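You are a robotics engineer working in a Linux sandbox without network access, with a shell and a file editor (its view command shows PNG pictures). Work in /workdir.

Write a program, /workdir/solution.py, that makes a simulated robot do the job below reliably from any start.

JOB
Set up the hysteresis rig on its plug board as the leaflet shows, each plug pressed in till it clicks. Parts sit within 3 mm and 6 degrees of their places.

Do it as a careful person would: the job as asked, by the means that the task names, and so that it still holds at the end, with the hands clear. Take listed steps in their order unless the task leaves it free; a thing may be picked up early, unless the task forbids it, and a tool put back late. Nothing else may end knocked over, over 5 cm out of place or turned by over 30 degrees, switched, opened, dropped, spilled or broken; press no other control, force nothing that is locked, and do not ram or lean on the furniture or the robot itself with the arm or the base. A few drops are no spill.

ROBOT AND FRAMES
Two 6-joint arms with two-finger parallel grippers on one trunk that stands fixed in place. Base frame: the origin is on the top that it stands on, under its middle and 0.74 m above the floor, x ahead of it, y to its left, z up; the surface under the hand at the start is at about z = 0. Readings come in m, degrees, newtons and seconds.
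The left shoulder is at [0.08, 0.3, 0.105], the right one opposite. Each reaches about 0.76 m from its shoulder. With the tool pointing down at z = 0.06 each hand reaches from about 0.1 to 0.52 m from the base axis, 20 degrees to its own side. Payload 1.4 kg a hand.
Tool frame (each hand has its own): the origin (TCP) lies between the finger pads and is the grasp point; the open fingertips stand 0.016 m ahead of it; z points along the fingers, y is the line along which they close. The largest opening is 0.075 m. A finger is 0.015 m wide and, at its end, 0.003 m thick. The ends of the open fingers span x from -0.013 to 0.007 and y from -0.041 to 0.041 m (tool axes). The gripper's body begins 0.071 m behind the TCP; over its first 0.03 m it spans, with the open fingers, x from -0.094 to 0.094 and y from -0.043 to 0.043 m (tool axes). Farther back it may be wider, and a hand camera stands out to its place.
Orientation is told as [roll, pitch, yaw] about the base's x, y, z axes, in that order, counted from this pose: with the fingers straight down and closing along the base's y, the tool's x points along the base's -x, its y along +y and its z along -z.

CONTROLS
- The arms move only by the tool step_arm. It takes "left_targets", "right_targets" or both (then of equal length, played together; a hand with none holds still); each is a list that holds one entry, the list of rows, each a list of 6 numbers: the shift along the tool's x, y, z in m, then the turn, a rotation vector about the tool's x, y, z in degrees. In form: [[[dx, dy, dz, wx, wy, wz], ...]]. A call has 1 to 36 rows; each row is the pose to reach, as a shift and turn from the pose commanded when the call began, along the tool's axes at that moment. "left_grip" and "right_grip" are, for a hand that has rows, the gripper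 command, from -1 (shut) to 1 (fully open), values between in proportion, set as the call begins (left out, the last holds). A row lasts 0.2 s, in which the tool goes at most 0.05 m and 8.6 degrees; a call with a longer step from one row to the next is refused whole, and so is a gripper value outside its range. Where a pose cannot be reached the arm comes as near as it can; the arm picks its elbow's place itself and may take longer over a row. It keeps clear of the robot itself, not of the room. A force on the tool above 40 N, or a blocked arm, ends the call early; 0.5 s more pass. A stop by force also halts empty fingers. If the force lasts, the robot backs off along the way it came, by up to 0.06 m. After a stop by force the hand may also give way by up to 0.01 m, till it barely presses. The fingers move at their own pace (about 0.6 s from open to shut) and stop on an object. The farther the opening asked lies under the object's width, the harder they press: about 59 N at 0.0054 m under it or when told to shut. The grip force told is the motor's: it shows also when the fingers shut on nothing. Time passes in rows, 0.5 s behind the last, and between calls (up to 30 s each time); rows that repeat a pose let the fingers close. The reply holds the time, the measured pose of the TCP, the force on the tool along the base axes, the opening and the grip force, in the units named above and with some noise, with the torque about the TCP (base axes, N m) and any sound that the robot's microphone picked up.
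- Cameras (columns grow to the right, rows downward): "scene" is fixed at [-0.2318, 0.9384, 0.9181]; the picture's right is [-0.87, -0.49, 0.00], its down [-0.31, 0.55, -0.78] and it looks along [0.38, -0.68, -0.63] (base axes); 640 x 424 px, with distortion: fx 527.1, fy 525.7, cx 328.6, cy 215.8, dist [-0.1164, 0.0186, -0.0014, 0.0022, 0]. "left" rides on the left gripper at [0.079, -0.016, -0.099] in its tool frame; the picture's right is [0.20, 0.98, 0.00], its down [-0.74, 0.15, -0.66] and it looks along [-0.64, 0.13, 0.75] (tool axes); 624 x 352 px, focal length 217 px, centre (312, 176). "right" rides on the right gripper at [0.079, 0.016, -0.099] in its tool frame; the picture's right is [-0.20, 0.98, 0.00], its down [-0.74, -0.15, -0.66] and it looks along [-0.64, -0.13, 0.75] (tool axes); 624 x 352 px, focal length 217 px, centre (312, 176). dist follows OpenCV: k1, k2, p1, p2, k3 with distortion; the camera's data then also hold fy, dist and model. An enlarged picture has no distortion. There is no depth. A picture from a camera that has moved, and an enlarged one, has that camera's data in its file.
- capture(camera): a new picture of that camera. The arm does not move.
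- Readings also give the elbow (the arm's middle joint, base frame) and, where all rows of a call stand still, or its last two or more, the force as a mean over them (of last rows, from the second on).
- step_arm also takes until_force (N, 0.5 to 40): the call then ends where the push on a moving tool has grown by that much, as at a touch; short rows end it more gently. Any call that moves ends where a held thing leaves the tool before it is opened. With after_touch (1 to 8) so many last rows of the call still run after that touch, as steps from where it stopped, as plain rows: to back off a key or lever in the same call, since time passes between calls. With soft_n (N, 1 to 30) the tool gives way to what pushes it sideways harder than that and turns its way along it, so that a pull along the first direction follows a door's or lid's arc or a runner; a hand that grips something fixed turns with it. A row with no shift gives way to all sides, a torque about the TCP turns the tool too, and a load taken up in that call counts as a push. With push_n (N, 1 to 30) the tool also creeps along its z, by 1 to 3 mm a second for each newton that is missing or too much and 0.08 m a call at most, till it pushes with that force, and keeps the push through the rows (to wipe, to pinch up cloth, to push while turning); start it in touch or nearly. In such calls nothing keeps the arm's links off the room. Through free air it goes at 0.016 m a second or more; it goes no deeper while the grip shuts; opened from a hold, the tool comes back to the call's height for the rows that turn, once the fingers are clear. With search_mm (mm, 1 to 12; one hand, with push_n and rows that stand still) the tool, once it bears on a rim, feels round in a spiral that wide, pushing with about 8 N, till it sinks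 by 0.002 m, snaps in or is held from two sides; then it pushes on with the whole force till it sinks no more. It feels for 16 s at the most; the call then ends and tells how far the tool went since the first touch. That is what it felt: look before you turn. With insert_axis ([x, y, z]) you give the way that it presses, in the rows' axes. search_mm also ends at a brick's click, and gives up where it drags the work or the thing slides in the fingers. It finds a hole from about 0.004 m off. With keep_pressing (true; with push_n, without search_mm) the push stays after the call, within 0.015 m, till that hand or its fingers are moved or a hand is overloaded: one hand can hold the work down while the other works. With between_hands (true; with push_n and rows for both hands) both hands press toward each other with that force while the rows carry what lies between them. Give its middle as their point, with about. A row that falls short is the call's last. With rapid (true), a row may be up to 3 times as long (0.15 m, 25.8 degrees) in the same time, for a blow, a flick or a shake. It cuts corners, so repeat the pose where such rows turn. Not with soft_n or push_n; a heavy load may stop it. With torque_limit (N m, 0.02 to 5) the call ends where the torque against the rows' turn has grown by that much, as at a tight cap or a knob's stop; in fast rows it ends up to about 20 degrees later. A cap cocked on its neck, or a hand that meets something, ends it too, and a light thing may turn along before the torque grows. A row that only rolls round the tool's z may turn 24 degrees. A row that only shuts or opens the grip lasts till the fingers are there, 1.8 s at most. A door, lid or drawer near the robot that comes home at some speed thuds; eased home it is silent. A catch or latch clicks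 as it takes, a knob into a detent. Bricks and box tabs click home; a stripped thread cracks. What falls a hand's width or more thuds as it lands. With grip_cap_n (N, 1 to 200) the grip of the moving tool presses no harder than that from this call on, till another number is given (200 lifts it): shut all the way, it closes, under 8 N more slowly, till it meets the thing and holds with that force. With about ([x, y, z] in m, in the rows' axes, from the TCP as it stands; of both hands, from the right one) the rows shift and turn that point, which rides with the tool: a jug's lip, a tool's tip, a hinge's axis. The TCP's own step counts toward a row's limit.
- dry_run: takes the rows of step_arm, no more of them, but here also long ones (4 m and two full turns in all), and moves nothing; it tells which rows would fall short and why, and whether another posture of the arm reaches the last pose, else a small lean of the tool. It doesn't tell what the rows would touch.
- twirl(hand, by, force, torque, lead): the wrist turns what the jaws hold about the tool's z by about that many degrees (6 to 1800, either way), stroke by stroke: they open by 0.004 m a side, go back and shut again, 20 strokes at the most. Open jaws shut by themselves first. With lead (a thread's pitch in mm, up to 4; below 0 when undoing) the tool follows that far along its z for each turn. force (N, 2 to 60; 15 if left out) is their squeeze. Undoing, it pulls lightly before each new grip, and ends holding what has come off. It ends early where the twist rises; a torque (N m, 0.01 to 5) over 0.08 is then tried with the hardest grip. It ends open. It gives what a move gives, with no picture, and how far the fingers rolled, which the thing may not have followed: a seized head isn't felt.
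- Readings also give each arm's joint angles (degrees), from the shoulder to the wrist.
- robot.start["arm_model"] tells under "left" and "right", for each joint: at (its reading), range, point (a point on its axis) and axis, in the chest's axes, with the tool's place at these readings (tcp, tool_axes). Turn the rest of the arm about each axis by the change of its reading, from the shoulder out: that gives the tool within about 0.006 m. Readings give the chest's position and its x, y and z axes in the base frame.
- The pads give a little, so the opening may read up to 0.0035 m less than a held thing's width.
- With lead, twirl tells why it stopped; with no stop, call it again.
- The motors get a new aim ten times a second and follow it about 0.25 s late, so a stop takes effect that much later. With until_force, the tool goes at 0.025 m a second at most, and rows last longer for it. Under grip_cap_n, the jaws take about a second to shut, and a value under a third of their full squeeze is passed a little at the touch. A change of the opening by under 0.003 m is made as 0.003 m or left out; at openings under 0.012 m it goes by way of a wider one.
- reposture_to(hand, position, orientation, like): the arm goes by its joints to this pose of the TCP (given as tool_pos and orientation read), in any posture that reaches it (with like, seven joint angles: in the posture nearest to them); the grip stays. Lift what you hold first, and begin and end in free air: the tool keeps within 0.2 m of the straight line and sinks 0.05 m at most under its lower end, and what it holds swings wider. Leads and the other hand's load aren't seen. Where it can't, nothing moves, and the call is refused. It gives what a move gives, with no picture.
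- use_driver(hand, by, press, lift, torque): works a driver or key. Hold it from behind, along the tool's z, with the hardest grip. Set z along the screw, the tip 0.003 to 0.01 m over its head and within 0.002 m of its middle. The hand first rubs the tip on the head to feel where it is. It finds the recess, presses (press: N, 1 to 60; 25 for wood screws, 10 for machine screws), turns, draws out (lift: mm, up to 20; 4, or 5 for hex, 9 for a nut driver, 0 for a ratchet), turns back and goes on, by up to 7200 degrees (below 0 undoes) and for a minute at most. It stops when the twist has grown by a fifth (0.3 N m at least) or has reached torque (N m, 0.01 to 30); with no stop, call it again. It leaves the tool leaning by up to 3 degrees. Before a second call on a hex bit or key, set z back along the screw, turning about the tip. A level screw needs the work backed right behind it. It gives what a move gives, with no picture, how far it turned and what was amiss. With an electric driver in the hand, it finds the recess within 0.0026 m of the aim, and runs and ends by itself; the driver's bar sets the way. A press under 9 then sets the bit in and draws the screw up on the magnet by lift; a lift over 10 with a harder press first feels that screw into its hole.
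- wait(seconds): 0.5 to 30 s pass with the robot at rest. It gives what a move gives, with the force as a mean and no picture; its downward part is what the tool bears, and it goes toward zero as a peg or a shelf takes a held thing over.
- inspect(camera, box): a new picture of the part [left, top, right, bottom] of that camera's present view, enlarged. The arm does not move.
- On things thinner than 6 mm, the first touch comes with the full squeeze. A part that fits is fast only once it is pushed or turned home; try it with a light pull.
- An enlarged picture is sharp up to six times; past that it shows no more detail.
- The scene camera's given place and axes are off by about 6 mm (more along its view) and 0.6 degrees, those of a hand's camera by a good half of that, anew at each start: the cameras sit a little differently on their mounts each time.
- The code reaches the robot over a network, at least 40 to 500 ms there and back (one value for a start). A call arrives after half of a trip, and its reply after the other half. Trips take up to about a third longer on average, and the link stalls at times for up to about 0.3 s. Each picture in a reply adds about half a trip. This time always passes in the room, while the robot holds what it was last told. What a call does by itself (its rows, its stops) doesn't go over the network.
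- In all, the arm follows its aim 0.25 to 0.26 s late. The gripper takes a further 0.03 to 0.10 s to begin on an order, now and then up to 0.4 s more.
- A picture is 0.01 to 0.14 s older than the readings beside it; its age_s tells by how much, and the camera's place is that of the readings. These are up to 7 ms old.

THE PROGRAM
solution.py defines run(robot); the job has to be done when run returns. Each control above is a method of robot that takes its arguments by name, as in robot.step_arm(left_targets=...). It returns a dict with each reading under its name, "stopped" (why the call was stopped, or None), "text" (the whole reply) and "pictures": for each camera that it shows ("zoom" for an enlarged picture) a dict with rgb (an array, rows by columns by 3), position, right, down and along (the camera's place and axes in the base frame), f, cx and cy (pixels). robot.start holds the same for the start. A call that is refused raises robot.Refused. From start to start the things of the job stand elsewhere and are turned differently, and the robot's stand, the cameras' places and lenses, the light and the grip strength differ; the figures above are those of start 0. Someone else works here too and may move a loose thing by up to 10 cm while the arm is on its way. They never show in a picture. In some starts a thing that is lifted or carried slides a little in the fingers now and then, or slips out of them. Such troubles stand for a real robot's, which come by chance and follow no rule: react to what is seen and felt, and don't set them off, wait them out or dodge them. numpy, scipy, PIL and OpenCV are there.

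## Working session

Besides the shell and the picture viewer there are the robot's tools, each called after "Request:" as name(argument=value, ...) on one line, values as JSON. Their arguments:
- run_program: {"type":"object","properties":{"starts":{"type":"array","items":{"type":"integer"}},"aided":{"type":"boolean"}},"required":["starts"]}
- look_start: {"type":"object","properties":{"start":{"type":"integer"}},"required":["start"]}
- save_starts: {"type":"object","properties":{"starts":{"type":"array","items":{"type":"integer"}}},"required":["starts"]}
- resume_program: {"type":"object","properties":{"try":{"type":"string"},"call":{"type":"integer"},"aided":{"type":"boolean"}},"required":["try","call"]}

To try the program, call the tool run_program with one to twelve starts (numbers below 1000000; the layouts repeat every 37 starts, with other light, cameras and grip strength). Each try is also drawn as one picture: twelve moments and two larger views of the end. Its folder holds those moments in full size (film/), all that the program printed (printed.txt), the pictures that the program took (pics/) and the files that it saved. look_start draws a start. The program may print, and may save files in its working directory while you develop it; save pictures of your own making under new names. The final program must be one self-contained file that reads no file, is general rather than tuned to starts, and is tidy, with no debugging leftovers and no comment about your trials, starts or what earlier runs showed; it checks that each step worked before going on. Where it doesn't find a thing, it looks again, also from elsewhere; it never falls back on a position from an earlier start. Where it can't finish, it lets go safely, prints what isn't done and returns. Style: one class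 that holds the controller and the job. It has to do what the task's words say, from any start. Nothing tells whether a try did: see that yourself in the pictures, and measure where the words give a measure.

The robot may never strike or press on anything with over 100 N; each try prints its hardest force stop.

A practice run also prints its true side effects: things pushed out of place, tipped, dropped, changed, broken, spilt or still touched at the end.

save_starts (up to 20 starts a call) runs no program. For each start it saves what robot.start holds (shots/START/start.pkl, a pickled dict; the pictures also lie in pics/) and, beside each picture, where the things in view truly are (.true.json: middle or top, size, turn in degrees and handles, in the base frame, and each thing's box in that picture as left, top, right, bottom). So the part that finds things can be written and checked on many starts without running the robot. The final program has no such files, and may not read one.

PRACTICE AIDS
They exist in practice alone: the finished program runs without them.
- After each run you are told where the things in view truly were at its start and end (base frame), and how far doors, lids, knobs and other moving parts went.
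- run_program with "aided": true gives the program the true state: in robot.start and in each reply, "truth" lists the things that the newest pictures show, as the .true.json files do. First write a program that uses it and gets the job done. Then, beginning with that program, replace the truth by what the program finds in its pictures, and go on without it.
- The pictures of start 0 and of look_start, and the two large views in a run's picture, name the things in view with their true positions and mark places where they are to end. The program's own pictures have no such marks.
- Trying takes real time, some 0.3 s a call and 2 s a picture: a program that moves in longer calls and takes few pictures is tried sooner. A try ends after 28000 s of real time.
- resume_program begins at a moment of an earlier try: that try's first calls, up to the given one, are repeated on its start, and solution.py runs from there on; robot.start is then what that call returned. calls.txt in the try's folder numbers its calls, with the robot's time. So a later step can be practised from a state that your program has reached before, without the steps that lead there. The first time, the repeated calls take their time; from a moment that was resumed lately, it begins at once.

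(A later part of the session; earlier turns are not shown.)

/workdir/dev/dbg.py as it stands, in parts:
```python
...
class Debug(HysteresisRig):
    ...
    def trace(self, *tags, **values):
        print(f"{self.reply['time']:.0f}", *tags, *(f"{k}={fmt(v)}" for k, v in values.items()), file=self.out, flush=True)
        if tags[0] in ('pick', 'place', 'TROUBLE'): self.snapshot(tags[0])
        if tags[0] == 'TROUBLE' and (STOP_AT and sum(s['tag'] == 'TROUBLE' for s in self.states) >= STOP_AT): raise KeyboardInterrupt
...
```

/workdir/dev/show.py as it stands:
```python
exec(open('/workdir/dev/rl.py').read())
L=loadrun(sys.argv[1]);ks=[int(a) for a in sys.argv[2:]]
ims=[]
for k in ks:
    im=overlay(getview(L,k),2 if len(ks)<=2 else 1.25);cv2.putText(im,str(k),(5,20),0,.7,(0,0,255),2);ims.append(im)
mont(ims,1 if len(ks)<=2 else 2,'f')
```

Request:
run_program(starts=[1,2,5,6])

```text
start 1: the program ran to its end; ended at 493 s after 369 calls; force stops 0; side effects: loop link2 is still touched; picture: runs/032_start1/film.png
truly, at the start (base frame, m): plug board middle [0.38, -0.094, 0.019], turned -86.0 degrees; ferrite core middle [0.446, 0.119, 0.043], turned 159.0 degrees; red coil middle [0.363, 0.267, 0.028], turned 80.0 degrees; blue coil middle [0.285, 0.288, 0.025], turned 87.0 degrees; ferrite yoke middle [0.245, 0.182, 0.019], turned 134.0 degrees; fuse plug middle [0.355, -0.442, 0.027], turned -90.0 degrees; yellow resistor plug middle [0.289, -0.39, 0.027], turned -90.0 degrees; orange resistor plug middle [0.352, -0.284, 0.009], turned -115.0 degrees; capacitor plug middle [0.42, -0.282, 0.009], turned -103.0 degrees; link plug middle [0.289, -0.338, 0.027], turned -90.0 degrees; link plug middle [0.289, -0.442, 0.027], turned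 -90.0 degrees; link plug middle [0.264, -0.517, 0.009], turned -75.0 degrees; link plug middle [0.421, -0.39, 0.027], turned -90.0 degrees; link plug middle [0.502, -0.325, 0.009], turned 4.0 degrees; plug block middle [0.355, -0.39, 0.01], turned -90.0 degrees; coil board middle [0.355, 0.19, 0.004], turned -90.0 degrees
truly, at the end (base frame, m): plug board middle [0.325, -0.389, 0.19], turned -18.0 degrees; ferrite core middle [0.446, 0.119, 0.043], turned 159.0 degrees; red coil middle [0.363, 0.267, 0.028], turned 80.0 degrees; blue coil middle [0.285, 0.288, 0.025], turned 87.0 degrees; ferrite yoke middle [0.245, 0.182, 0.019], turned 134.0 degrees; fuse plug middle [0.355, -0.442, 0.027], turned -90.0 degrees; yellow resistor plug middle [0.289, -0.39, 0.027], turned -90.0 degrees; orange resistor plug middle [0.352, -0.284, 0.009], turned -115.0 degrees; capacitor plug middle [0.42, -0.282, 0.009], turned -99.0 degrees; link plug middle [0.423, -0.378, 0.213], turned 162.0 degrees; link plug middle [0.262, -0.325, 0.142], turned 162.0 degrees; link plug middle [0.298, -0.413, 0.232], turned -19.0 degrees; link plug middle [0.246, -0.397, 0.206], turned -18.0 degrees; link plug middle [0.502, -0.325, 0.009], turned 4.0 degrees; blue t-shirt middle [0.287, 0.473, 0.044], its own corners (two of the hem, then the upper outer ends) [[0.193, 0.464, 0.003], [0.297, 0.491, 0.002], [0.206, 0.344, 0.012], [0.218, 0.532, 0.001]], the middle of its top edge [0.397, 0.44, 0.005], 12% lying open; plug block middle [0.355, -0.39, 0.01], turned -90.0 degrees
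Looking again: the board is not where it was
Looking again: the arm fell short
Looking again: the arm fell short
Looking again: the arm fell short
stopped for debugging
done 3 cpu 52

start 2: the program ran to its end; ended at 1152 s after 776 calls; force stops 0; side effects: loop primary is still touched; picture: runs/032_start2/film.png
truly, at the start (base frame, m): plug board middle [0.292, 0.064, 0.019], turned -92.0 degrees; ferrite core middle [0.253, 0.38, 0.043], turned 99.0 degrees; red coil middle [0.4, 0.422, 0.028], turned 142.0 degrees; blue coil middle [0.32, 0.341, 0.028], turned -61.0 degrees; ferrite yoke middle [0.188, 0.353, 0.019], turned 104.0 degrees; fuse plug middle [0.292, -0.353, 0.009], turned -56.0 degrees; yellow resistor plug middle [0.243, -0.238, 0.027], turned -89.0 degrees; orange resistor plug middle [0.374, -0.184, 0.027], turned -89.0 degrees; capacitor plug middle [0.413, -0.344, 0.009], turned 11.0 degrees; link plug middle [0.309, -0.186, 0.027], turned -89.0 degrees; link plug middle [0.185, -0.336, 0.009], turned -66.0 degrees; link plug middle [0.309, -0.237, 0.027], turned -89.0 degrees; link plug middle [0.221, -0.126, 0.009], turned -171.0 degrees; link plug middle [0.376, -0.288, 0.027], turned -89.0 degrees; plug block middle [0.309, -0.237, 0.01], turned -89.0 degrees; coil board middle [0.304, 0.354, 0.004], turned -87.0 degrees
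truly, at the end (base frame, m): plug board middle [0.292, 0.064, 0.019], turned -92.0 degrees; ferrite core middle [0.333, 0.062, 0.061], turned 88.0 degrees; red coil middle [0.324, 0.109, 0.124], turned -1.0 degrees; blue coil middle [0.32, 0.341, 0.028], turned -61.0 degrees; ferrite yoke middle [0.188, 0.353, 0.019], turned 104.0 degrees; fuse plug middle [0.337, 0.203, 0.033], turned 88.0 degrees; orange resistor plug middle [0.327, -0.077, 0.034], turned -92.0 degrees; capacitor plug middle [0.236, -0.054, 0.034], turned -92.0 degrees; link plug middle [0.336, 0.155, 0.033], turned -92.0 degrees; link plug middle [0.238, 0.006, 0.033], turned -92.0 degrees; link plug middle [0.24, 0.066, 0.033], turned -92.0 degrees; link plug middle [0.329, -0.029, 0.033], turned -92.0 degrees; link plug middle [0.243, 0.126, 0.033], turned -92.0 degrees; yellow lens cloth middle [0.23, -0.532, 0.022], its own corners [[0.196, -0.451, 0.001], [0.187, -0.524, 0.018], [0.246, -0.665, 0.001], [0.199, -0.548, 0.028]], 18% lying open; plug block middle [0.308, -0.236, 0.01], turned -89.0 degrees; coil board middle [0.304, 0.354, 0.004], turned -87.0 degrees
Looking again: the link plug is not where it was
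Looking again: the link plug is not where it was
Looking again: the fuse plug is not where it was
Looking again: the red coil does not show in the fingers
stopped for debugging
done 10 cpu 240

start 5: the program ran to its end; ended at 990 s after 741 calls; force stops 0; side effects: loop link4 is still touched; picture: runs/032_start5/film.png
truly, at the start (base frame, m): plug board middle [0.364, 0.017, 0.019], turned -88.0 degrees; ferrite core middle [0.427, 0.338, 0.043], turned -150.0 degrees; red coil middle [0.423, 0.252, 0.028], turned 73.0 degrees; blue coil middle [0.348, 0.337, 0.028], turned -92.0 degrees; ferrite yoke middle [0.259, 0.323, 0.022], turned -57.0 degrees; fuse plug middle [0.355, -0.342, 0.027], turned -90.0 degrees; yellow resistor plug middle [0.289, -0.29, 0.027], turned -90.0 degrees; orange resistor plug middle [0.421, -0.238, 0.027], turned -90.0 degrees; capacitor plug middle [0.245, -0.188, 0.009], turned 176.0 degrees; link plug middle [0.23, -0.253, 0.009], turned 89.0 degrees; link plug middle [0.207, -0.369, 0.009], turned 115.0 degrees; link plug middle [0.355, -0.29, 0.027], turned -90.0 degrees; link plug middle [0.421, -0.29, 0.027], turned -90.0 degrees; link plug middle [0.303, -0.411, 0.009], turned -155.0 degrees; plug block middle [0.355, -0.29, 0.01], turned -90.0 degrees; coil board middle [0.342, 0.295, 0.004], turned -92.0 degrees
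truly, at the end (base frame, m): plug board middle [0.363, 0.016, 0.019], turned -88.0 degrees; ferrite core middle [0.427, 0.338, 0.043], turned -150.0 degrees; red coil middle [0.423, 0.252, 0.028], turned 73.0 degrees; blue coil middle [0.348, 0.337, 0.028], turned -92.0 degrees; ferrite yoke middle [0.259, 0.323, 0.022], turned -57.0 degrees; fuse plug middle [0.355, -0.341, 0.027], turned -90.0 degrees; yellow resistor plug middle [0.289, -0.289, 0.027], turned -90.0 degrees; orange resistor plug middle [0.421, -0.237, 0.027], turned -90.0 degrees; link plug middle [0.23, -0.253, 0.009], turned 89.0 degrees; link plug middle [0.407, -0.074, 0.034], turned -88.0 degrees; link plug middle [0.4, 0.11, 0.034], turned -88.0 degrees; link plug middle [0.31, 0.075, 0.034], turned 92.0 degrees; link plug middle [0.312, 0.013, 0.054], turned -88.0 degrees; yellow lens cloth middle [0.28, -0.582, 0.021], its own corners [[0.246, -0.5, 0.001], [0.237, -0.574, 0.018], [0.296, -0.715, 0.001], [0.249, -0.598, 0.028]], 18% lying open; plug block middle [0.355, -0.289, 0.01], turned -90.0 degrees; coil board middle [0.342, 0.295, 0.004], turned -92.0 degrees
Looking again: the link plug does not go in
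Looking again: the arm was stopped: stopped in row 6 (right hand): the held thing left the tool; the commanded pose is now the measured one
Looking again: the link plug does not go in
Looking again: the link plug does not go in
stopped for debugging
done 3 cpu 202

start 6: the program ran to its end; ended at 1363 s after 959 calls; force stops 0; side effects: loop series is still touched; picture: runs/032_start6/film.png
truly, at the start (base frame, m): plug board middle [0.375, 0.05, 0.019], turned -90.0 degrees; ferrite core middle [0.425, 0.362, 0.043], turned 157.0 degrees; red coil middle [0.33, 0.261, 0.028], turned 76.0 degrees; blue coil middle [0.399, 0.437, 0.026], turned 153.0 degrees; ferrite yoke middle [0.285, 0.369, 0.022], turned -121.0 degrees; fuse plug middle [0.344, -0.271, 0.027], turned -102.0 degrees; yellow resistor plug middle [0.235, -0.153, 0.009], turned -64.0 degrees; orange resistor plug middle [0.484, -0.235, 0.009], turned -69.0 degrees; capacitor plug middle [0.209, -0.185, 0.009], turned 140.0 degrees; link plug middle [0.416, -0.363, 0.009], turned -36.0 degrees; link plug middle [0.28, -0.257, 0.027], turned -102.0 degrees; link plug middle [0.355, -0.22, 0.027], turned -102.0 degrees; link plug middle [0.42, -0.234, 0.027], turned -102.0 degrees; link plug middle [0.409, -0.285, 0.027], turned -102.0 degrees; coil board middle [0.362, 0.343, 0.004], turned -93.0 degrees; plug block middle [0.355, -0.22, 0.01], turned -102.0 degrees
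truly, at the end (base frame, m): plug board middle [0.375, 0.05, 0.019], turned -90.0 degrees; ferrite core middle [0.425, 0.362, 0.043], turned 157.0 degrees; red coil middle [0.33, 0.261, 0.028], turned 76.0 degrees; blue coil middle [0.399, 0.437, 0.026], turned 153.0 degrees; ferrite yoke middle [0.285, 0.369, 0.022], turned -121.0 degrees; fuse plug middle [0.415, 0.19, 0.034], turned -90.0 degrees; yellow resistor plug middle [0.323, 0.17, 0.033], turned -90.0 degrees; orange resistor plug middle [0.415, -0.09, 0.037], turned 90.0 degrees; capacitor plug middle [0.209, -0.185, 0.009], turned 140.0 degrees; link plug middle [0.323, -0.01, 0.033], turned 90.0 degrees; link plug middle [0.415, -0.042, 0.033], turned -90.0 degrees; link plug middle [0.323, 0.11, 0.033], turned -90.0 degrees; link plug middle [0.415, 0.142, 0.033], turned 90.0 degrees; link plug middle [0.323, 0.05, 0.033], turned -90.0 degrees; plug block middle [0.355, -0.218, 0.01], turned -102.0 degrees; hysteresis rig leaflet middle [0.615, -0.123, 0.133], turned -93.0 degrees
Looking again: the yellow resistor plug does not go in
Looking again: the yellow resistor plug does not go in
Looking again: a part had to be put aside
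Looking again: the orange resistor plug is not where it was
stopped for debugging
done 7 cpu 242
```

```bash
cd /workdir; cat > dev/sum.sh <<'E'
#!/bin/bash
# sum.sh RUNPREFIX: one line per transfer
for d in /workdir/runs/$1*; do echo "== $(basename $d)"; awk '
/ pick /{printf "\n%s pick %s %s %s %s", $1,$3,substr($4,6,1),$5,$NF}
/^[0-9]+ place /{printf " -> %s %s", $4,$5}
/ miss /{printf " m"}
/ tipped /{printf " t"}
/ press /{printf " p%s%s", substr($3,7), ($4=="clicked=True"?"+":"-")}
/ placed /{printf " placed"}
/ TROUBLE /{printf "\n%s", $0}
/SNAP.*survey/{printf "\n%s", $0}
/Error/{printf "\n%s", $0}
END{print ""}' $d/trace.txt; done
E
bash dev/sum.sh 032
```

```text
== 032_start1

0 SNAP 0 survey
82 pick link r cost=2.37 on=block -> cost=1.03 on=board m m m p16+ placed
149 pick link r cost=2.3 on=block -> cost=1 on=board p13+ placed
181 pick link r cost=2.3 on=block -> cost=1 on=board m p13+ placed
220 pick link r cost=8.99 on=None -> cost=7.09 on=None
254 pick link r cost=5.24 on=None -> cost=1.9 on=board p25- p25- p25- placed
330 pick link r cost=2.3 on=board -> cost=1 on=board
344 TROUBLE the board is not where it was
347 SNAP 242 survey
393 TROUBLE the arm fell short
394 SNAP 282 survey
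442 TROUBLE the arm fell short
443 SNAP 326 survey
493 TROUBLE the arm fell short
== 032_start2

0 SNAP 0 survey
79 pick link r cost=5.23 on=block -> cost=2.15 on=board p19+ placed
144 pick link r cost=2.37 on=block -> cost=1.03 on=board p16+ placed
176 pick link r cost=2.32 on=block -> cost=1.01 on=board p13+ placed
205 pick link l cost=12.4 on=None -> cost=11.1 on=None
257 pick link r cost=8.23 on=None -> cost=4.61 on=block m placed
299 pick link r cost=2.32 on=block -> cost=1.01 on=board p13+ placed
332 pick link r cost=12.8 on=None -> cost=9.75 on=None
365 pick link r cost=8.22 on=None
372 TROUBLE the link plug is not where it was
372 SNAP 229 survey
449 pick link r cost=10.2 on=None
480 TROUBLE the link plug is not where it was
482 SNAP 308 survey
559 pick link r cost=11.6 on=None -> cost=9.72 on=None
608 pick link r cost=8.22 on=None -> cost=4.6 on=block m placed
645 pick link r cost=2.3 on=block -> cost=1 on=board p13+ placed
675 pick white r cost=13.4 on=None -> cost=11.5 on=None
708 pick white r cost=9.98 on=None -> cost=5.94 on=block m m placed
754 pick white l cost=3.41 on=block
768 TROUBLE the fuse plug is not where it was
771 SNAP 503 survey -> cost=1.54 on=board m p16- p13+ placed
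901 pick yellow r cost=3.36 on=block -> cost=1.53 on=board p16+ placed
942 pick orange r cost=2.3 on=block -> cost=1 on=board m m m m p19- placed
991 pick green r cost=12.7 on=None -> cost=9.7 on=None
1021 pick green r cost=8.2 on=None -> cost=4.59 on=block placed
1054 pick green r cost=2.3 on=block -> cost=1 on=board p13+ placed
1085 pick core l cost=2.62 on=None -> cost=1.01 on=board t placed
1126 pick red l cost=3.91 on=None -> cost=2.19 on=board
1152 TROUBLE the red coil does not show in the fingers
== 032_start5

0 SNAP 0 survey
76 pick link r cost=5.27 on=block -> cost=2.22 on=board p22+ placed
145 pick link r cost=2.37 on=block -> cost=1.03 on=board p13+ placed
180 pick link r cost=8.3 on=None -> cost=6.75 on=None
215 pick link r cost=4.9 on=None -> cost=1.29 on=board m m m m m m m m m m m m m m m m m m
323 TROUBLE the link plug does not go in
325 SNAP 237 survey
397 TROUBLE the arm was stopped: stopped in row 6 (right hand): the held thing left the tool; the commanded pose is now the measured one
398 SNAP 309 survey
470 pick link r cost=10.3 on=None -> cost=8.75 on=None
523 pick link r cost=6.9 on=None -> cost=3.29 on=board m m m m m m m m m m m m m m m m m m
640 TROUBLE the link plug does not go in
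642 SNAP 494 survey -> cost=4.93 on=block placed
750 pick link r cost=2.32 on=block -> cost=1.01 on=board m p13+ placed
789 pick link r cost=10.9 on=None -> cost=8.43 on=None
837 pick link r cost=6.54 on=None -> cost=5.55 on=None
870 pick link l cost=4.04 on=None -> cost=1.74 on=board m m m m m m m m m m m m m m m m m m
990 TROUBLE the link plug does not go in
== 032_start6

0 SNAP 0 survey
80 pick link r cost=7.17 on=block -> cost=5.87 on=block placed
141 pick link l cost=5.23 on=block -> cost=2.19 on=board p13+ placed
192 pick link r cost=2.56 on=block -> cost=4.59 on=block placed
224 pick link r cost=2.56 on=block -> cost=1.24 on=board p19+ placed
254 pick link r cost=2.37 on=block -> cost=1.03 on=board p16+ placed
287 pick link r cost=2.37 on=block -> cost=1.03 on=board m m m m p16+ placed
338 pick link r cost=11.6 on=None -> cost=9.72 on=None
379 pick link r cost=8.22 on=None -> cost=4.61 on=block placed
412 pick link r cost=2.32 on=block -> cost=1.01 on=board p13+ placed
442 pick white r cost=7.61 on=block -> cost=6.31 on=block placed
469 pick white l cost=5.23 on=block -> cost=2.39 on=board m m m m m m m m m m m m m p9+ placed
571 pick yellow r cost=10.5 on=None -> cost=7.46 on=None
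607 pick yellow l cost=5.95 on=None -> cost=1.48 on=board m m m m m m m m m m m m m m m m m m
736 TROUBLE the yellow resistor plug does not go in
738 SNAP 503 survey -> cost=3.48 on=board m m m m m m m m m m m m m m m m m m
936 TROUBLE the yellow resistor plug does not go in
938 SNAP 662 survey
1050 TROUBLE a part had to be put aside
1050 SNAP 749 survey
1129 pick yellow r cost=9.88 on=None -> cost=5.84 on=block m placed
1181 pick yellow l cost=4.33 on=block -> cost=1.89 on=board m m p13+ placed
1228 pick orange r cost=10.4 on=None -> cost=7.77 on=None
1271 pick orange r cost=5.6 on=None -> cost=1.99 on=board p25- p25- p25- placed
1350 pick orange r cost=2.36 on=board
1363 TROUBLE the orange resistor plug is not where it was
```

```bash
cd /workdir
awk '$1>=254 && $1<=345' runs/032_start1/trace.txt | grep -v "  pict" | cut -c1-190 | sed 's/  */ /g'
```

```text
254 move r 5 [ 1.2 -0.8 -1.3 -0.2 -0.1 -0. ] F [-0.8 0.2 -1.5] w50.2 
254 SNAP 175 transfer
254 pick link hand=right cost=5.24 tool=[338 -84 43] z[ 0.7 -0.5 -0.6] x[-0.5 0.3 -0.8] width=0.036 gap=0.0045 on=None
267 move r 29 [-1.3 -0.2 1. 0.2 0.4 0.2] F [0.3 0.8 0.9] w44.8 
267 fit 81 link 0.66 n39 c1.00 [-0.6 -1.9 -0.5 0. 0. 0.6]
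269 move r 3 [ 0.1 -0.3 -0.7 0. 0.4 -0.2] F [0.1 3.8 0.5] w44.8 
269 fit 82 link 0.55 n29 c1.00 [ 5.2 -5.3 -0.9 0. 0. -1.7]
271 move r 3 [-0.2 -0.7 0.1 0. 0.2 0.1] F [-0.8 0.4 1.8] w44.8 
272 move r 4 T [-0.6 0.2 1.3 0. 0.2 0.1] F [0.3 1.6 0.9] w44.8 
273 move r 1 T [ 0.4 -0.5 1.4 -0.2 -0.3 0.2] F [ 0.1 0.6 -0.2] w35.0 
273 fit 83 link 0.57 n43 c1.00 [-5. 3.8 0.2 0. -0.1 0.2]
276 move r 4 [ 0.9 0.4 -0.4 -0.1 -0.4 0.2] F [ 0.6 0.4 -1.7] w35.0 
276 fit 84 held(-0.04) link 0.71 n59 c1.00 [ 0. -0. -0. -0.2 0.1 0. ]
276 place link cost=1.9 on=board goal=True pose=[327 -99 26] z[0. 0. 1.] x[ 0.1 -1. 0. ] tool=[ 328 -108 44] z[-0. 0.6 -0.8] x[-0. 0.8 0.6]
276 SNAP 185 insert
280 move r 17 [ 0.5 -0.8 0.1 -0.6 -0.2 0.2] F [-0.6 0.4 1.8] w35.0 
280 fit 85 held(-0.00) link 0.66 n59 c0.33 [-0. 0. 0.1 0.1 0. 0. ]
280 fit 85 board 0.70 n73 c1.00 [ 1.5 -0.3 -0.3 0.1 -0.2 0.2]
282 move r 5 [-1. -1.6 0.3 -0.3 -0.2 0.1] F [0.4 0.6 1.7] w35.0 
282 fit 86 held(0.01) link 0.65 n59 c0.33 [0. 0. 0.1 0.1 0. 0. ]
282 fit 86 board 0.72 n75 c1.00 [ 0.6 -0.2 -0.3 0.1 -0.2 0.1]
282 line up distance=0.283 angle=0.0858
284 move r 5 T [-0.5 -0.6 -0.2 -0.2 -0.4 0. ] F [-1.1 0. 0.6] w35.0 
286 move r 4 T [-0.5 0.4 2.6 0.3 -0.5 0. ] F [-0.4 -0.8 2.5] w35.0 
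286 feel height=7 lag=2.58
287 move r 2 T [-0.4 0.8 3.8 0.7 -0.4 0. ] F [ 0. -2.7 6.7] w35.0 
287 feel height=3 lag=3.85
288 move r 4 T [-0.3 0.7 7.2 1.2 -0.2 -0. ] F [-0.5 -9.8 13. ] w35.0 
290 move r 3 T [-0.2 2. 10.3 2.2 0.3 0.3] F [ -3. -12.8 16.5] w35.0 
291 move r 3 T [ 0.2 4.3 13.8 2.9 0.2 0.3] F [-1.3 -9.9 16. ] w35.0 
292 move r 3 T [ 0.2 5.6 16. 3. 0.3 0.2] F [-2.4 -4.1 23.5] w35.0 
293 move r 2 T [-0.9 5.4 16.1 2.9 0.9 0.2] F [-0.4 -3.4 27.4] w35.0 
294 move r 2 T [-2.1 5.1 17.2 2.9 1.2 0.2] F [ 1.5 -6. 35. ] w35.0 
294 press depth=25 clicked=False force=[ 1.5 -6. 35. ] lag=17.2
296 move r 4 T [ 0.3 0.6 2.7 0.8 -0. 0.3] F [ 0.3 -4.6 2.1] w35.0 
297 move r 1 T [ 0.5 0.2 2.8 0.8 -0. 0.3] F [ 0.9 -0.1 -0.1] w50.2 
299 move r 5 [ 1.3 -0.3 -1.3 0.1 0.2 -0.4] F [-0.9 1.2 -1.5] w50.2 
299 fit 87 board 0.78 n106 c1.00 [ 0.4 -0.2 0.1 0.2 -0.1 0.2]
299 fit 87 link 0.74 n49 c0.36 [ 0.2 -0. 2.4 0.1 0.1 -0.1]
301 move r 4 [-1.1 -0.4 -1.3 0.2 0.3 0. ] F [2.7 0.4 0.4] w0.0 
302 move r 3 T [-0.2 0.6 1.9 0.3 -0.1 -0. ] F [ 0.4 -0.5 1.4] w0.0 
303 move r 4 T [-0.5 2.3 6.5 1.6 0.1 0. ] F [-0.3 -2.3 6.3] w0.0 
305 move r 3 T [-0.5 3.9 10.5 2.7 -0.1 0.1] F [-0.7 -3.8 8. ] w0.0 
306 move r 3 T [-0.3 5.5 13.7 3.7 -0. 0.2] F [ 0.7 -3.4 9.4] w0.0 
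307 move r 2 T [-0.2 6.6 16.5 4.3 -0.1 0.3] F [-0.7 -4.5 11.2] w0.0 
308 move r 2 T [-0. 8.6 18.9 5.4 -0.2 0.6] F [-0.6 -2.3 10.9] w0.0 
309 move r 2 T [ 2.8 11. 21.5 6.3 -0.9 0.7] F [ 0.3 -0.7 11. ] w0.0 
310 move r 2 T [ 3. 12.2 22.5 6.8 -1.2 0.9] F [ 0.4 -0.6 11.8] w0.0 
310 press depth=25 clicked=False force=[ 0.4 -0.6 11.8] lag=22.5
312 move r 5 T [ 0.7 1.1 3. 0.8 0.2 -0.2] F [ 0.3 1.5 -3.2] w0.0 
313 move r 3 T [ 0.5 0.8 1.9 0.7 0.3 -0.3] F [-0.5 -0.3 -2.5] w0.0 
315 move r 4 [ 0.3 1.5 2.4 0.3 -0.4 -0.2] F [-1.3 0.3 1.3] w45.2 
315 fit 88 board 0.77 n111 c1.00 [-0.1 0.7 -0.2 0.1 0. 0.1]
315 fit 88 link 0.75 n53 c0.50 [-0.2 -0.3 -0.7 0.2 -0.1 0. ]
316 move r 4 [-2.9 0.9 0.1 0.1 0.3 0.1] F [ 0.2 -1. 0.7] w0.0 
318 move r 3 T [-0.6 0.5 1.5 0.1 0.2 -0. ] F [-0.2 0.1 1.4] w0.0 
319 move r 4 T [0. 2.4 5.8 1.6 0.4 0.1] F [-0.2 0.4 4.8] w0.0 
321 move r 3 T [-0.5 3.8 9.9 2.7 0.6 0.2] F [-1.5 -4.1 8.4] w0.0 
322 move r 3 T [-0.3 4.6 13.1 3.5 0.4 0.3] F [-0.4 -4.1 10.6] w0.0 
323 move r 2 T [ 0.3 6. 15.8 4.5 0.4 0.5] F [-1. -4.9 11.4] w0.0 
324 move r 2 T [ 2. 8.6 18.2 5.7 -0.6 0.7] F [ 0.6 -0.5 10.9] w0.0 
325 move r 2 T [ 3.5 10.5 19.9 6.4 -1.2 1. ] F [1.4 1.8 9.4] w0.0 
326 move r 2 T [ 3.7 11.3 22.2 6.9 -1.1 1. ] F [-0.7 0.9 12.3] w0.0 
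326 press depth=25 clicked=False force=[-0.7 0.9 12.3] lag=22.2
328 move r 5 T [ 0.8 1.8 2.2 1.1 -0.1 0.2] F [-1.1 1.3 -0.4] w0.0 
329 move r 3 T [0.9 0.9 1.4 0.7 0.1 0. ] F [-0.3 1.3 -2.3] w0.0 
330 move r 4 [ 1.8 0. 1.6 -0. -0.2 -0.2] F [-2.7 0. -1. ] w45.2 
330 fit 89 board 0.78 n111 c1.00 [ 0.2 -0.1 -0.2 0.2 -0. -0. ]
330 fit 89 link 0.73 n49 c0.43 [ 0.1 -0. -0.5 0.1 -0. 0. ]
330 placed link on=board goal=True clicked=False miss=[ 0.2 0. 1.2 0. 0.3 -0.1]
330 SNAP 228 transfer
330 pick link hand=right cost=2.3 tool=[ 328 -100 52] z[ 0. 0. -1.] x[-1. -0.1 -0. ] width=0.018 gap=0.007 on=board
335 move r 16 [-0.6 0.7 1. 0.3 -0.2 -0.4] F [-2.9 -2. -0.3] w32.3 
335 fit 90 board 0.80 n143 c1.00 [-2.3 1.1 0.7 -0. 0.2 0.2]
335 fit 90 link 0.88 n61 c1.00 [ 0.2 -0.1 0. 0.1 0.4 0. ]
337 move r 3 [-0.1 -1. 1.9 -0.1 -0.1 -0.1] F [ 0.5 -0.3 1.1] w32.3 
337 fit 91 board 0.77 n162 c1.00 [-0.6 0.7 0.9 0.1 0.3 0. ]
337 fit 91 link 0.86 n64 c1.00 [ 0.2 -0.1 -0.3 0.1 0.2 0.1]
338 move r 2 [-1. -1.3 0.8 -0.1 -0.2 -0.3] F [-0.7 -0.2 0.3] w32.3 
340 move r 4 T [ 0.5 -1. 0.9 -0.1 -0.3 -0.3] F [-1.5 -0.2 0.4] w32.3 
341 move r 1 T [-0.3 -0.4 -0. -0. 0. 0. ] F [-4.2 -1.8 1.2] w17.5 
341 fit 92 board 0.79 n203 c1.00 [ 0.1 0.1 0.9 0.1 0.3 -0.1]
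341 fit 92 link 0.71 n56 c1.00 [ 0.1 -0.2 0. 0.3 0. -0.2]
343 move r 4 [-0.6 -2. -6.1 -0.7 0.8 0.1] F [ -5.3 -3.1 -15.1] w17.1 
343 fit 93 held(-0.09) link 0.72 n56 c1.00 [-0.1 0. 0. -0. 0.7 -0.1]
343 place link cost=1 on=board goal=True pose=[328 -99 26] z[0. 0. 1.] x[ 0.1 -1. 0. ] tool=[327 -99 51] z[ 0. 0. -1.] x[-1. -0.1 -0. ]
343 SNAP 238 insert
344 move r 2 [-0.9 -0.9 -4.9 -0.2 1.3 0.2] F [ 3.4 3.3 -12.8] w17.1 
344 fit 94 held(-0.11) link 0.73 n55 c1.00 [-0.1 -0. 0. -0. 0.5 -0.1]
344 fit 94 board 0.18 n118 c1.00 [ 1. -2.7 2.6 0.1 0.9 0.4]
344 TROUBLE the board is not where it was
```

```bash
cd /workdir && awk '$1>=1271 && $1<=1365' runs/032_start6/trace.txt | grep -E "place|pick|press|feel|snap|T \[|held" | cut -c1-170 | sed 's/  */ /g' | head -60; echo; awk '$1>=965 && $1<=992' runs/032_start2/trace.txt | grep -E "place|press|snap|T \[" | cut -c1-170 | sed 's/  */ /g' | tail -12
```

```text
1271 pick orange hand=right cost=5.6 tool=[227 26 18] z[ 0.7 -0.2 -0.7] x[-0.7 0.2 -0.7] width=0.036 gap=0.0045 on=None
1288 move r 4 T [-0.8 0.2 1.2 -0.4 0.2 -0.1] F [0.3 2.7 0.4] w45.2 
1289 move r 1 T [ 0.4 -0.7 1. -0.4 -0.1 0.1] F [-0.9 -0.3 0.1] w35.1 
1291 fit 388 held(-0.01) orange 0.62 n32 c1.00 [ 0. 0.1 -0.1 0.1 -0. -0. ]
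1291 place orange cost=1.99 on=board goal=True pose=[428 -98 26] z[0. 0. 1.] x[0. 1. 0.] tool=[ 427 -109 51] z[ 0. 0.7 -0.7] x[0. 0.7 0.7]
1297 fit 389 held(0.02) orange 0.73 n31 c0.38 [-0. 0.1 0.1 -0. 0.1 -0. ]
1299 fit 390 held(-0.00) orange 0.73 n31 c0.44 [ 0. 0. 0.1 -0.1 0.1 -0.1]
1301 move r 5 T [ 0.3 -0.8 -0. -0.3 -0.2 0.1] F [-3.8 -0.1 0.4] w35.1 
1302 move r 4 T [-0.4 0.8 2.9 0.2 -0.1 0.2] F [-0.1 0.2 2. ] w35.1 
1302 feel height=7 lag=2.85
1303 move r 2 T [-0.3 0.6 5.2 0.9 -0.1 0.2] F [-0.5 -2.6 5.2] w35.1 
1303 feel height=3 lag=5.25
1305 move r 4 T [-0.3 0.4 8.8 1.5 0.1 0.1] F [-0.3 -4.9 7.6] w35.1 
1306 move r 3 T [-0.2 0.2 12.3 2.5 0.1 0.1] F [-2.2 -9.4 10.8] w35.1 
1308 move r 3 T [-0.3 1.2 15. 3.3 -0.2 0.2] F [ -2.2 -10.7 13.5] w35.1 
1309 move r 3 T [-0. 2.6 17.5 3.7 -0.1 0.2] F [-2.5 -7. 16.5] w35.1 
1310 move r 3 T [ 0. 3.2 20. 3.7 0. 0.3] F [-3.7 -6.7 22.1] w35.1 
1311 move r 3 T [-1.1 3.8 21.3 3.7 0.3 0.1] F [-1.4 -5.9 27.4] w35.1 
1312 move r 3 T [-1.8 3.9 22. 3.6 0.7 0.1] F [ 0. -4.8 28.8] w35.1 
1312 press depth=25 clicked=False force=[ 0. -4.8 28.8] lag=22
1314 move r 5 T [-0.2 0.6 4.5 1.4 -0.3 0.3] F [-2.7 -4.6 1.8] w35.1 
1316 move r 1 T [ 0. 0.1 4.8 1.5 -0.4 0.2] F [-0.2 -0.8 -0.3] w49.9 
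1320 move r 3 T [ 0.2 -0.5 2.7 0.3 0.1 0.1] F [-1.9 0.1 0.7] w0.0 
1322 move r 4 T [ 1.9 2.8 8.5 2. -0.6 0.2] F [-0.4 -0.7 5.6] w0.0 
1323 move r 3 T [ 1.9 3.9 12.5 3. -0.8 0.3] F [-0.5 0.5 6.1] w0.0 
1324 move r 3 T [ 2.2 5.6 15.6 4.1 -1. 0.5] F [ 0.1 -0.3 7.5] w0.0 
1326 move r 3 T [ 2.1 6.5 18.1 4.7 -1.1 0.6] F [-0.5 0. 8.3] w0.0 
1327 move r 3 T [ 2.8 7.4 20.5 5.4 -1.3 0.7] F [-0.3 0.2 9.1] w0.0 
1328 move r 3 T [ 2.5 8.2 22.9 6.1 -1.5 0.7] F [ 0.6 -0.4 9.4] w0.0 
1329 move r 3 T [ 3.3 8.7 25.4 6.9 -1.5 0.8] F [-0.9 -0.1 11.6] w0.0 
1329 press depth=25 clicked=False force=[-0.9 -0.1 11.6] lag=25.4
1331 move r 5 T [ 1.3 2.2 4.6 1.8 -0.2 0.2] F [ 0. 0.6 -0.5] w0.0 
1332 move r 3 T [0.2 0.5 0.7 0.6 0. 0.1] F [ 0.8 -0.1 -2. ] w0.0 
1337 move r 3 T [-0.5 0.3 3. 0.5 0. 0.2] F [-0.1 -0.5 1.1] w0.0 
1338 move r 4 T [ 0.7 2.6 8. 2.1 -0.5 0.2] F [-1.9 -0.2 4.4] w0.0 
1339 move r 3 T [ 1.5 4.2 12. 3. -0.9 0.5] F [-0.6 -0.1 6.1] w0.0 
1341 move r 3 T [ 1.8 5.4 15.5 4. -1. 0.5] F [ 0.3 -0.4 7. ] w0.0 
1342 move r 3 T [ 2.7 6.8 17.8 4.7 -1.3 0.6] F [-0.2 0.5 7.7] w0.0 
1343 move r 3 T [ 2.9 7.9 20.2 5.6 -1.4 0.8] F [0.1 0. 9.7] w0.0 
1344 move r 3 T [ 3.4 8.5 22.9 6.1 -1.6 0.8] F [ 0.6 0.5 10.9] w0.0 
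1346 move r 3 T [ 2.9 8.8 25.5 7. -1.6 0.8] F [ 1.3 -0.1 11.8] w0.0 
1346 press depth=25 clicked=False force=[ 1.3 -0.1 11.8] lag=25.5
1347 move r 5 T [ 0.6 3.1 4.6 1.9 -0.2 0.3] F [0.4 0.8 0.4] w0.0 
1348 move r 3 T [ 0.2 0.7 -0.1 0.7 0.2 0.1] F [ 0.6 0.1 -2.2] w0.0 
1350 placed orange on=board goal=True clicked=False miss=[-0.3 -0.9 5.6 0.3 1.4 -0. ]
1350 pick orange hand=right cost=2.36 tool=[ 431 -102 56] z[ 0. 0.2 -1. ] x[-0. -1. -0.2] width=0.036 gap=0.007 on=board
1362 move r 4 T [-0.9 -0.1 0.8 0.1 -0.1 0.1] F [-0.2 -0.9 0.6] w50.2 
1363 move r 1 T [-0.2 -0.3 0.3 0.2 -0.1 0.1] F [-2.4 -0.3 1.4] w35.1 

978 move r 3 T [ 0.9 -0.1 -0.5 0.5 0.2 -0. ] F [-1.6 -2.9 -1.3] w17.2 
979 move r 5 T [-0.3 -1.7 -0.4 -0.1 0.1 0.1] F [0.8 0.3 1. ] w17.2 
981 move r 4 T [-0.9 -1.4 1. 0.2 0.2 0. ] F [1.6 1.1 4.7] w17.2 
982 move r 2 T [-0.1 -0.8 2.7 0.3 0.2 -0.1] F [2.5 2.5 8. ] w17.2 
983 move r 4 T [-0.9 0.4 5.6 0.5 0.1 0. ] F [ 2.6 0.4 13.1] w17.2 
984 move r 3 T [-1.2 0.1 8.9 0.8 0.1 -0. ] F [ 4.6 0.1 21.4] w17.2 
986 move r 3 T [-2. -1.1 11.1 0.7 0.5 -0. ] F [ 2.2 0.1 25.2] w17.2 
987 move r 3 T [-2.7 -1.1 12.7 0.8 0.5 -0. ] F [ 4.5 1. 29.2] w17.2 
987 press depth=19 clicked=False force=[ 4.5 1. 29.2] lag=12.7
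988 move r 4 T [-0.7 0.6 1.2 0.6 0.3 0.2] F [-0.2 -0.6 3.2] w17.2 heard: snap
989 move r 1 T [-0.9 0.1 0.1 0.4 0.2 -0.1] F [0.4 0.1 1.2] w32.1 
991 placed orange on=board goal=True clicked=True miss=[0. 0. 0. 0. 0. 0.]
```

```bash
cd /workdir && t() { awk -v a=$2 -v b=$3 '$1>=a && $1<=b' runs/$1/trace.txt | grep -E "place |miss|feel" | cut -c1-170 | sed 's/  */ /g' | awk '/feel/{printf "%s ",$4; next}{print}' | head -${4:-12}; echo; }; t 032_start5 215 323; t 032_start5 523 640 8; t 032_start5 870 990; t 032_start6 469 571 15; t 032_start6 607 736
```

```text
229 place link cost=1.29 on=board goal=True pose=[408 -78 26] z[0. 0. 1.] x[-0. 1. 0.] tool=[408 -88 50] z[-0. 0.7 -0.7] x[-0. 0.7 0.7]
lag=6.33 239 miss aimed=[0. 0. 0.] at=[ 0.5 0.2 -0.3] off=[-0.1 0.6 -1.5]
lag=4.04 244 miss aimed=[-0.7 -0.3 0.1] at=[ 0.1 -0.3 0.1] off=[-2.6 0.2 -1. ]
lag=5.07 248 miss aimed=[-1.1 -0.7 0.2] at=[ 0.2 -0.2 0.5] off=[-1.9 0.2 -1.1]
lag=3.89 253 miss aimed=[-1.6 -0.8 -0. ] at=[ 0.2 -0.1 0.3] off=[-2.8 -0.1 -0.8]
lag=5.51 258 miss aimed=[-1.5 -0.8 -0.2] at=[ 0.2 -0.2 -0.2] off=[-1.3 -0. -1.5]
lag=7.41 262 miss aimed=[-1.7 -0.9 -0. ] at=[-0.8 -1.8 0.2] off=[ 1.1 -0. -1.6]
lag=3.92 269 miss aimed=[1.8 1.2 0.1] at=[ 0.4 0.1 -0.1] off=[-2.7 -0.3 -1. ]
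lag=7.21 274 miss aimed=[ 1.9 1.4 -0.3] at=[ 3.4 1.8 -0.3] off=[ 1.1 -0.1 -2.1]
lag=7.25 278 miss aimed=[-1.9 -0.8 0.1] at=[-1.2 -0.6 0. ] off=[ 1.1 -0. -2.2]
lag=6.72 282 miss aimed=[1.7 1.3 0.2] at=[1.4 0.7 0.3] off=[ 0.6 -0.1 -2.1]
lag=7.13 287 miss aimed=[-2.4 -1.1 0.1] at=[-2. -1.4 -0. ] off=[ 1.1 0.2 -1.9]

544 place link cost=3.29 on=board goal=True pose=[406 -78 26] z[0. 0. 1.] x[-0. 1. 0.] tool=[406 -89 49] z[-0. 0.7 -0.7] x[-0. 0.7 0.7]
lag=6.92 556 miss aimed=[0. 0. 0.] at=[ 0.4 0.3 -0.1] off=[ 0.9 0.4 -1.8]
lag=4.09 560 miss aimed=[-0.7 -0.5 0. ] at=[-0.2 -0.2 -0.1] off=[-2.5 0.6 -1. ]
lag=4.25 565 miss aimed=[-1.2 -0.7 -0.2] at=[-0.2 -0.3 -0.1] off=[-2.4 0.1 -0.9]
lag=4.33 570 miss aimed=[-1.9 -1. -0.2] at=[-0.2 -0.6 0.1] off=[-2. -0.1 -1.5]
lag=7.28 574 miss aimed=[1.7 0.9 0.2] at=[ 0.8 0.6 -0. ] off=[ 1.2 0.4 -1.7]
lag=7.27 579 miss aimed=[-2.1 -1.2 0.1] at=[-0.9 -1.1 0.1] off=[ 1.1 -0.1 -2.1]
lag=7.44 586 miss aimed=[2.2 1.3 0.1] at=[3.3 1.3 0.3] off=[ 1.6 0. -2.4]

887 place link cost=1.74 on=board goal=True pose=[314 11 26] z[0. 0. 1.] x[-0. 1. 0.] tool=[307 11 48] z[ 0.7 0. -0.7] x[0.7 0. 0.7]
lag=3.21 lag=6.62 899 miss aimed=[0. 0. 0.] at=[ 0.1 -0.6 0.1] off=[-4. -1.3 -0.2]
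lag=3.41 lag=6.01 905 miss aimed=[0.4 0.7 0.2] at=[ 0.1 -0.6 0.3] off=[-4.4 -1.3 -0.3]
lag=4.56 909 miss aimed=[ 0.6 1.3 -0. ] at=[ 0.1 -0. 0.2] off=[-2.2 -1.3 0.1]
lag=6.12 914 miss aimed=[ 0.9 1.5 -0.2] at=[ 0.2 0.3 -0.1] off=[-0.4 -1.2 0.3]
lag=6.72 919 miss aimed=[1.1 1.8 0. ] at=[1.1 1. 0. ] off=[ 0.4 -1.6 0.2]
lag=3.49 lag=6.59 924 miss aimed=[-1.4 -1.8 -0.1] at=[ 0.1 -0.6 -0.1] off=[-4. -1.1 -0.5]
lag=3.77 931 miss aimed=[-1.4 -2. -0.2] at=[ 0.1 -0.6 -0.4] off=[-3.2 -0.6 -0.7]
lag=7.14 936 miss aimed=[-1.6 -1.7 0.1] at=[-3.1 -2.6 0.1] off=[ 0.5 -1.2 0.2]
lag=3.38 lag=6.19 941 miss aimed=[-1.4 -1.8 -0.1] at=[ 0.1 -0.6 -0.1] off=[-4.3 -1.7 -0.9]
lag=6.77 946 miss aimed=[-1.4 -1.9 0.1] at=[-3.3 -3.3 0.2] off=[ 0.7 -1.9 0.2]
lag=3.17 lag=5.79 951 miss aimed=[-1.3 -1.7 0.2] at=[ 0.1 -0.6 0.2] off=[-4.5 -1.5 -0.7]

469 placed white on=block goal=False clicked=False miss=[-0.4 -0.6 0.2 0.3 -0.3 -0.7]
488 place white cost=2.39 on=board goal=True pose=[433 182 26] z[0. 0. 1.] x[0. 1. 0.] tool=[429 182 50] z[ 0.5 -0. -0.8] x[-0.8 0. -0.5]
lag=7 498 miss aimed=[0. 0. 0.] at=[-0.6 -1.1 -0.4] off=[ 1.4 -0.9 0. ]
lag=7.1 503 miss aimed=[ 0.1 0.4 -0.2] at=[ 0.1 0.2 -0.4] off=[ 1.3 -0.6 0.2]
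lag=6.77 507 miss aimed=[-0.1 1.2 0.1] at=[-2.1 1.8 0.1] off=[1.3 0. 0.3]
lag=6.93 512 miss aimed=[-0. 1. 0.1] at=[ 0.3 0.1 -0.1] off=[ 1.2 -0.6 0. ]
lag=6.25 517 miss aimed=[-0.2 2. -0.1] at=[0.2 2.9 0.1] off=[ 0.4 -0.1 -0.1]
lag=6.75 522 miss aimed=[ 0.4 -1.9 0. ] at=[ 0.9 -2.4 -0.1] off=[ 1.3 -0.3 0.2]
lag=7.22 529 miss aimed=[-0. 1.1 -0. ] at=[-0.3 1.3 -0.1] off=[ 1.3 -0.5 0. ]
lag=6.88 534 miss aimed=[-0.2 -1.3 -0.2] at=[-0.3 -1.8 -0.2] off=[ 1.3 -0.5 0.2]
lag=7.09 538 miss aimed=[0.4 0.2 0.2] at=[-0.6 0.5 0.3] off=[ 1.1 -0.3 0.3]
lag=6.43 543 miss aimed=[ 0.9 -0.1 -0.1] at=[ 0.5 -0.8 -0.2] off=[ 1.1 -0.3 0.3]
lag=6.7 548 miss aimed=[ 0.3 -4. -0.1] at=[ 1.3 -4.8 0. ] off=[ 1.2 -0.7 0.2]
lag=6.78 553 miss aimed=[1.8 0.4 0.1] at=[1.6 0.2 0.1] off=[ 1.1 -0.6 0.2]
lag=6.31 560 miss aimed=[-0.8 4.5 -0. ] at=[-0.6 4.9 -0.1] off=[ 1.1 -0.5 -0.2]

629 place yellow cost=1.48 on=board goal=True pose=[338 163 26] z[0. 0. 1.] x[0. 1. 0.] tool=[346 171 52] z[-0. -0.5 -0.9] x[-0. -0.9 0.5]
lag=8.06 641 miss aimed=[0. 0. 0.] at=[-4.5 -0.3 0.4] off=[ 2.4 -0.1 2.1]
lag=8.04 646 miss aimed=[0. 0. 0.] at=[-4.1 -0.7 0.2] off=[ 2.4 -0.1 2.2]
lag=7.99 651 miss aimed=[0. 0. 0.] at=[-3.3 -0.1 0.1] off=[ 2.4 -0. 2. ]
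lag=7.86 656 miss aimed=[0. 0. 0.] at=[-2.7 -0.8 0.2] off=[2.4 0.2 2.3]
lag=7.92 661 miss aimed=[0. 0. 0.] at=[-2.1 0.2 0.2] off=[2.4 0. 2.3]
lag=7.77 666 miss aimed=[0. 0. 0.] at=[-1. 0.2 -0.1] off=[ 2.4 -0.2 2.3]
lag=7.82 675 miss aimed=[ 0.3 0.2 -0.2] at=[-1.6 1. -0.1] off=[2.4 0.1 2.6]
lag=7.97 680 miss aimed=[0.4 0.1 0.2] at=[0.5 0.2 0.3] off=[2.4 0.1 2.1]
lag=8.26 685 miss aimed=[-0.4 -1.1 0.1] at=[-0.2 -0.9 -0.1] off=[ 2.4 -0. 2.2]
lag=8.06 690 miss aimed=[0.8 1.6 0.1] at=[ 0.4 1.2 -0. ] off=[ 2.4 -0.2 2.3]
lag=8.13 695 miss aimed=[-0.9 -2. 0.3] at=[-1. -1.5 0.2] off=[2.4 0.1 2.2]
```

```bash
cd /workdir && export OMP_NUM_THREADS=1; awk '$1>=469 && $1<=572' runs/032_start6/trace.txt | grep -E " fit|miss|placed" | cut -c1-130 | sed 's/  */ /g' | (head -14; echo ...; tail -6); awk '$1>=607 && $1<=647' runs/032_start6/trace.txt | grep -E " fit|miss|pick|line up|move" | cut -c1-130 | sed 's/  */ /g'
```

```text
469 fit 121 block 0.73 n107 c1.00 [-0.5 0.1 0.5 -0.1 0.3 0.1]
469 fit 121 white 0.62 n44 c1.00 [ 0.5 -0.6 0.2 0.3 0.2 -0.7]
469 placed white on=block goal=False clicked=False miss=[-0.4 -0.6 0.2 0.3 -0.3 -0.7]
480 fit 122 block 0.73 n220 c0.93 [ 2.8 -0.6 1.4 -0. 0.1 0.5]
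480 fit 122 white 0.49 n56 c0.86 [-0.4 0.4 -0.2 -0.3 -0.3 0.3]
482 fit 123 block 0.72 n208 c1.00 [ 1.7 -0.3 0.9 0. 0. 0.2]
482 fit 123 white 0.60 n52 c0.86 [ 0.1 -0. 0.1 0.1 -0. 0.2]
486 fit 124 block 0.72 n140 c1.00 [ 0.7 -0.6 1.1 -0.1 0. -0. ]
486 fit 124 white 0.41 n33 c0.83 [ 0.2 -0.4 0.2 0.2 0.1 1. ]
488 fit 125 held(0.17) white 0.70 n37 c1.00 [-3.1 -0.1 1.8 0.3 2.2 0.1]
492 fit 126 held(0.02) white 0.65 n37 c1.00 [ 0. 0.1 -0.1 -0.1 -0.3 -0.1]
492 fit 126 board 0.82 n89 c1.00 [-2.4 1.5 1.1 -0. 0.3 0.8]
494 fit 127 held(-0.01) white 0.67 n36 c1.00 [-0. -0. -0.1 -0. -0.2 -0. ]
494 fit 127 board 0.75 n82 c1.00 [-1.5 -0.7 0.8 -0. 0.3 0.1]
...
607 move r 5 [-0.8 0.4 -2.3 -0.2 -0. -0.4] F [-0.2 -0.5 -1.7] w41.8 
607 pick yellow hand=left cost=5.95 tool=[341 -70 42] z[ 0.9 -0. -0.5] x[-0.5 0. -0.9] width=0.036 gap=0.0045 on=None
616 move r 20 [ 1.9 -1.1 0.7 0. 0. 0.4] F [ 1.9 -1.6 1.3] w18.8 
621 move l 20 [-0.7 -1.4 -0.3 0.2 0.2 -0.3] F [0.1 4.2 0. ] w44.9 
621 fit 150 yellow 0.80 n20 c1.00 [-0.8 -3.5 -0.4 -0.1 -0. 1.6]
623 move l 3 [-1.1 0.9 1.1 -0.1 0.1 -0.1] F [-0.2 1.8 0.9] w44.9 
623 fit 151 yellow 0.84 n30 c0.64 [ 1.2 1. -0.6 -0. -0. -1. ]
624 move l 2 [ 0.8 0.4 0.4 0.3 -0.5 0.2] F [ 0.1 -4.3 0.5] w44.9 
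626 move l 4 T [-0.7 -0.2 1.8 -0. -0.6 0.5] F [-1.1 2.2 1.4] w44.9 
627 move l 1 T [ 0.5 -0.3 1.3 -0.1 -0.6 0.2] F [ 0. -2.3 1.9] w35.1 
627 fit 152 yellow 0.58 n18 c0.50 [ 0.8 7.2 -0.4 0.1 -0. -1.5]
629 move l 4 [ 0.7 -1.3 -2.2 -0.2 -0.6 0.1] F [ 0.1 -0.9 -2.2] w35.1 
629 fit 153 held(0.01) yellow 0.57 n26 c0.25 [-0. 0.2 0. 0.2 0. 0.1]
634 move l 21 [ 1. -0.3 0.2 0.6 -0.5 -0.5] F [-0.3 -0.7 0.5] w35.1 
634 fit 154 held(-0.00) yellow 0.57 n26 c0.50 [-0. 0.7 0.1 -0. -0. -0. ]
634 fit 154 board 0.84 n63 c1.00 [ 0.7 0.5 0.5 0.1 -0.6 -0.2]
637 move l 5 [ 0.1 -0.4 1. -0.3 0.5 0.4] F [ 2.2 -0.1 0.3] w35.1 
637 fit 155 held(-0.02) yellow 0.60 n25 c0.42 [-0. -0. 0. 0. -0. 0.1]
637 fit 155 board 0.84 n63 c1.00 [ 0.4 -0.5 0.8 0.1 -0.7 -0.4]
637 line up distance=0.819 angle=0.39
639 move l 5 T [-0.2 0.2 1.1 -0.2 0.2 0.3] F [-1.4 -0.5 0.3] w35.1 
641 move l 4 T [-0.1 -3.5 8.1 -1.9 0.1 0.4] F [-1. 2.5 9. ] w35.1 
641 fit 156 held(0.01) yellow 0.48 n26 c0.50 [-0.1 0.1 0. 0. -0. 0.1]
641 fit 156 board 0.84 n58 c1.00 [-0.5 0.3 -0.4 0.3 -0.5 -0.3]
641 miss aimed=[0. 0. 0.] at=[-4.5 -0.3 0.4] off=[ 2.4 -0.1 2.1]
643 move l 3 T [ 0.4 -0.8 -0.5 -0.4 0.1 0.2] F [ 0. 0.2 -2.2] w35.1 
644 move l 5 T [ 0.6 0.3 0.8 -0.3 0.3 0.2] F [-2.6 -0.6 -0.5] w35.1 
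646 move l 4 T [ 0.3 -3.4 8. -2. 0.1 0.4] F [-0.3 1.4 9.3] w35.1 
646 fit 157 held(-0.00) yellow 0.58 n26 c0.50 [ 0.2 -0.2 -0. 0. -0. 0. ]
646 fit 157 board 0.85 n59 c1.00 [-0.4 0.1 -0.7 0.4 -0.5 -0.2]
646 miss aimed=[0. 0. 0.] at=[-4.1 -0.7 0.2] off=[ 2.4 -0.1 2.2]
```

```bash
cd /workdir && export OMP_NUM_THREADS=1; python dev/show.py 032_start6 123 124 125 127 151 152 153 156
```

```text
(no output)
```

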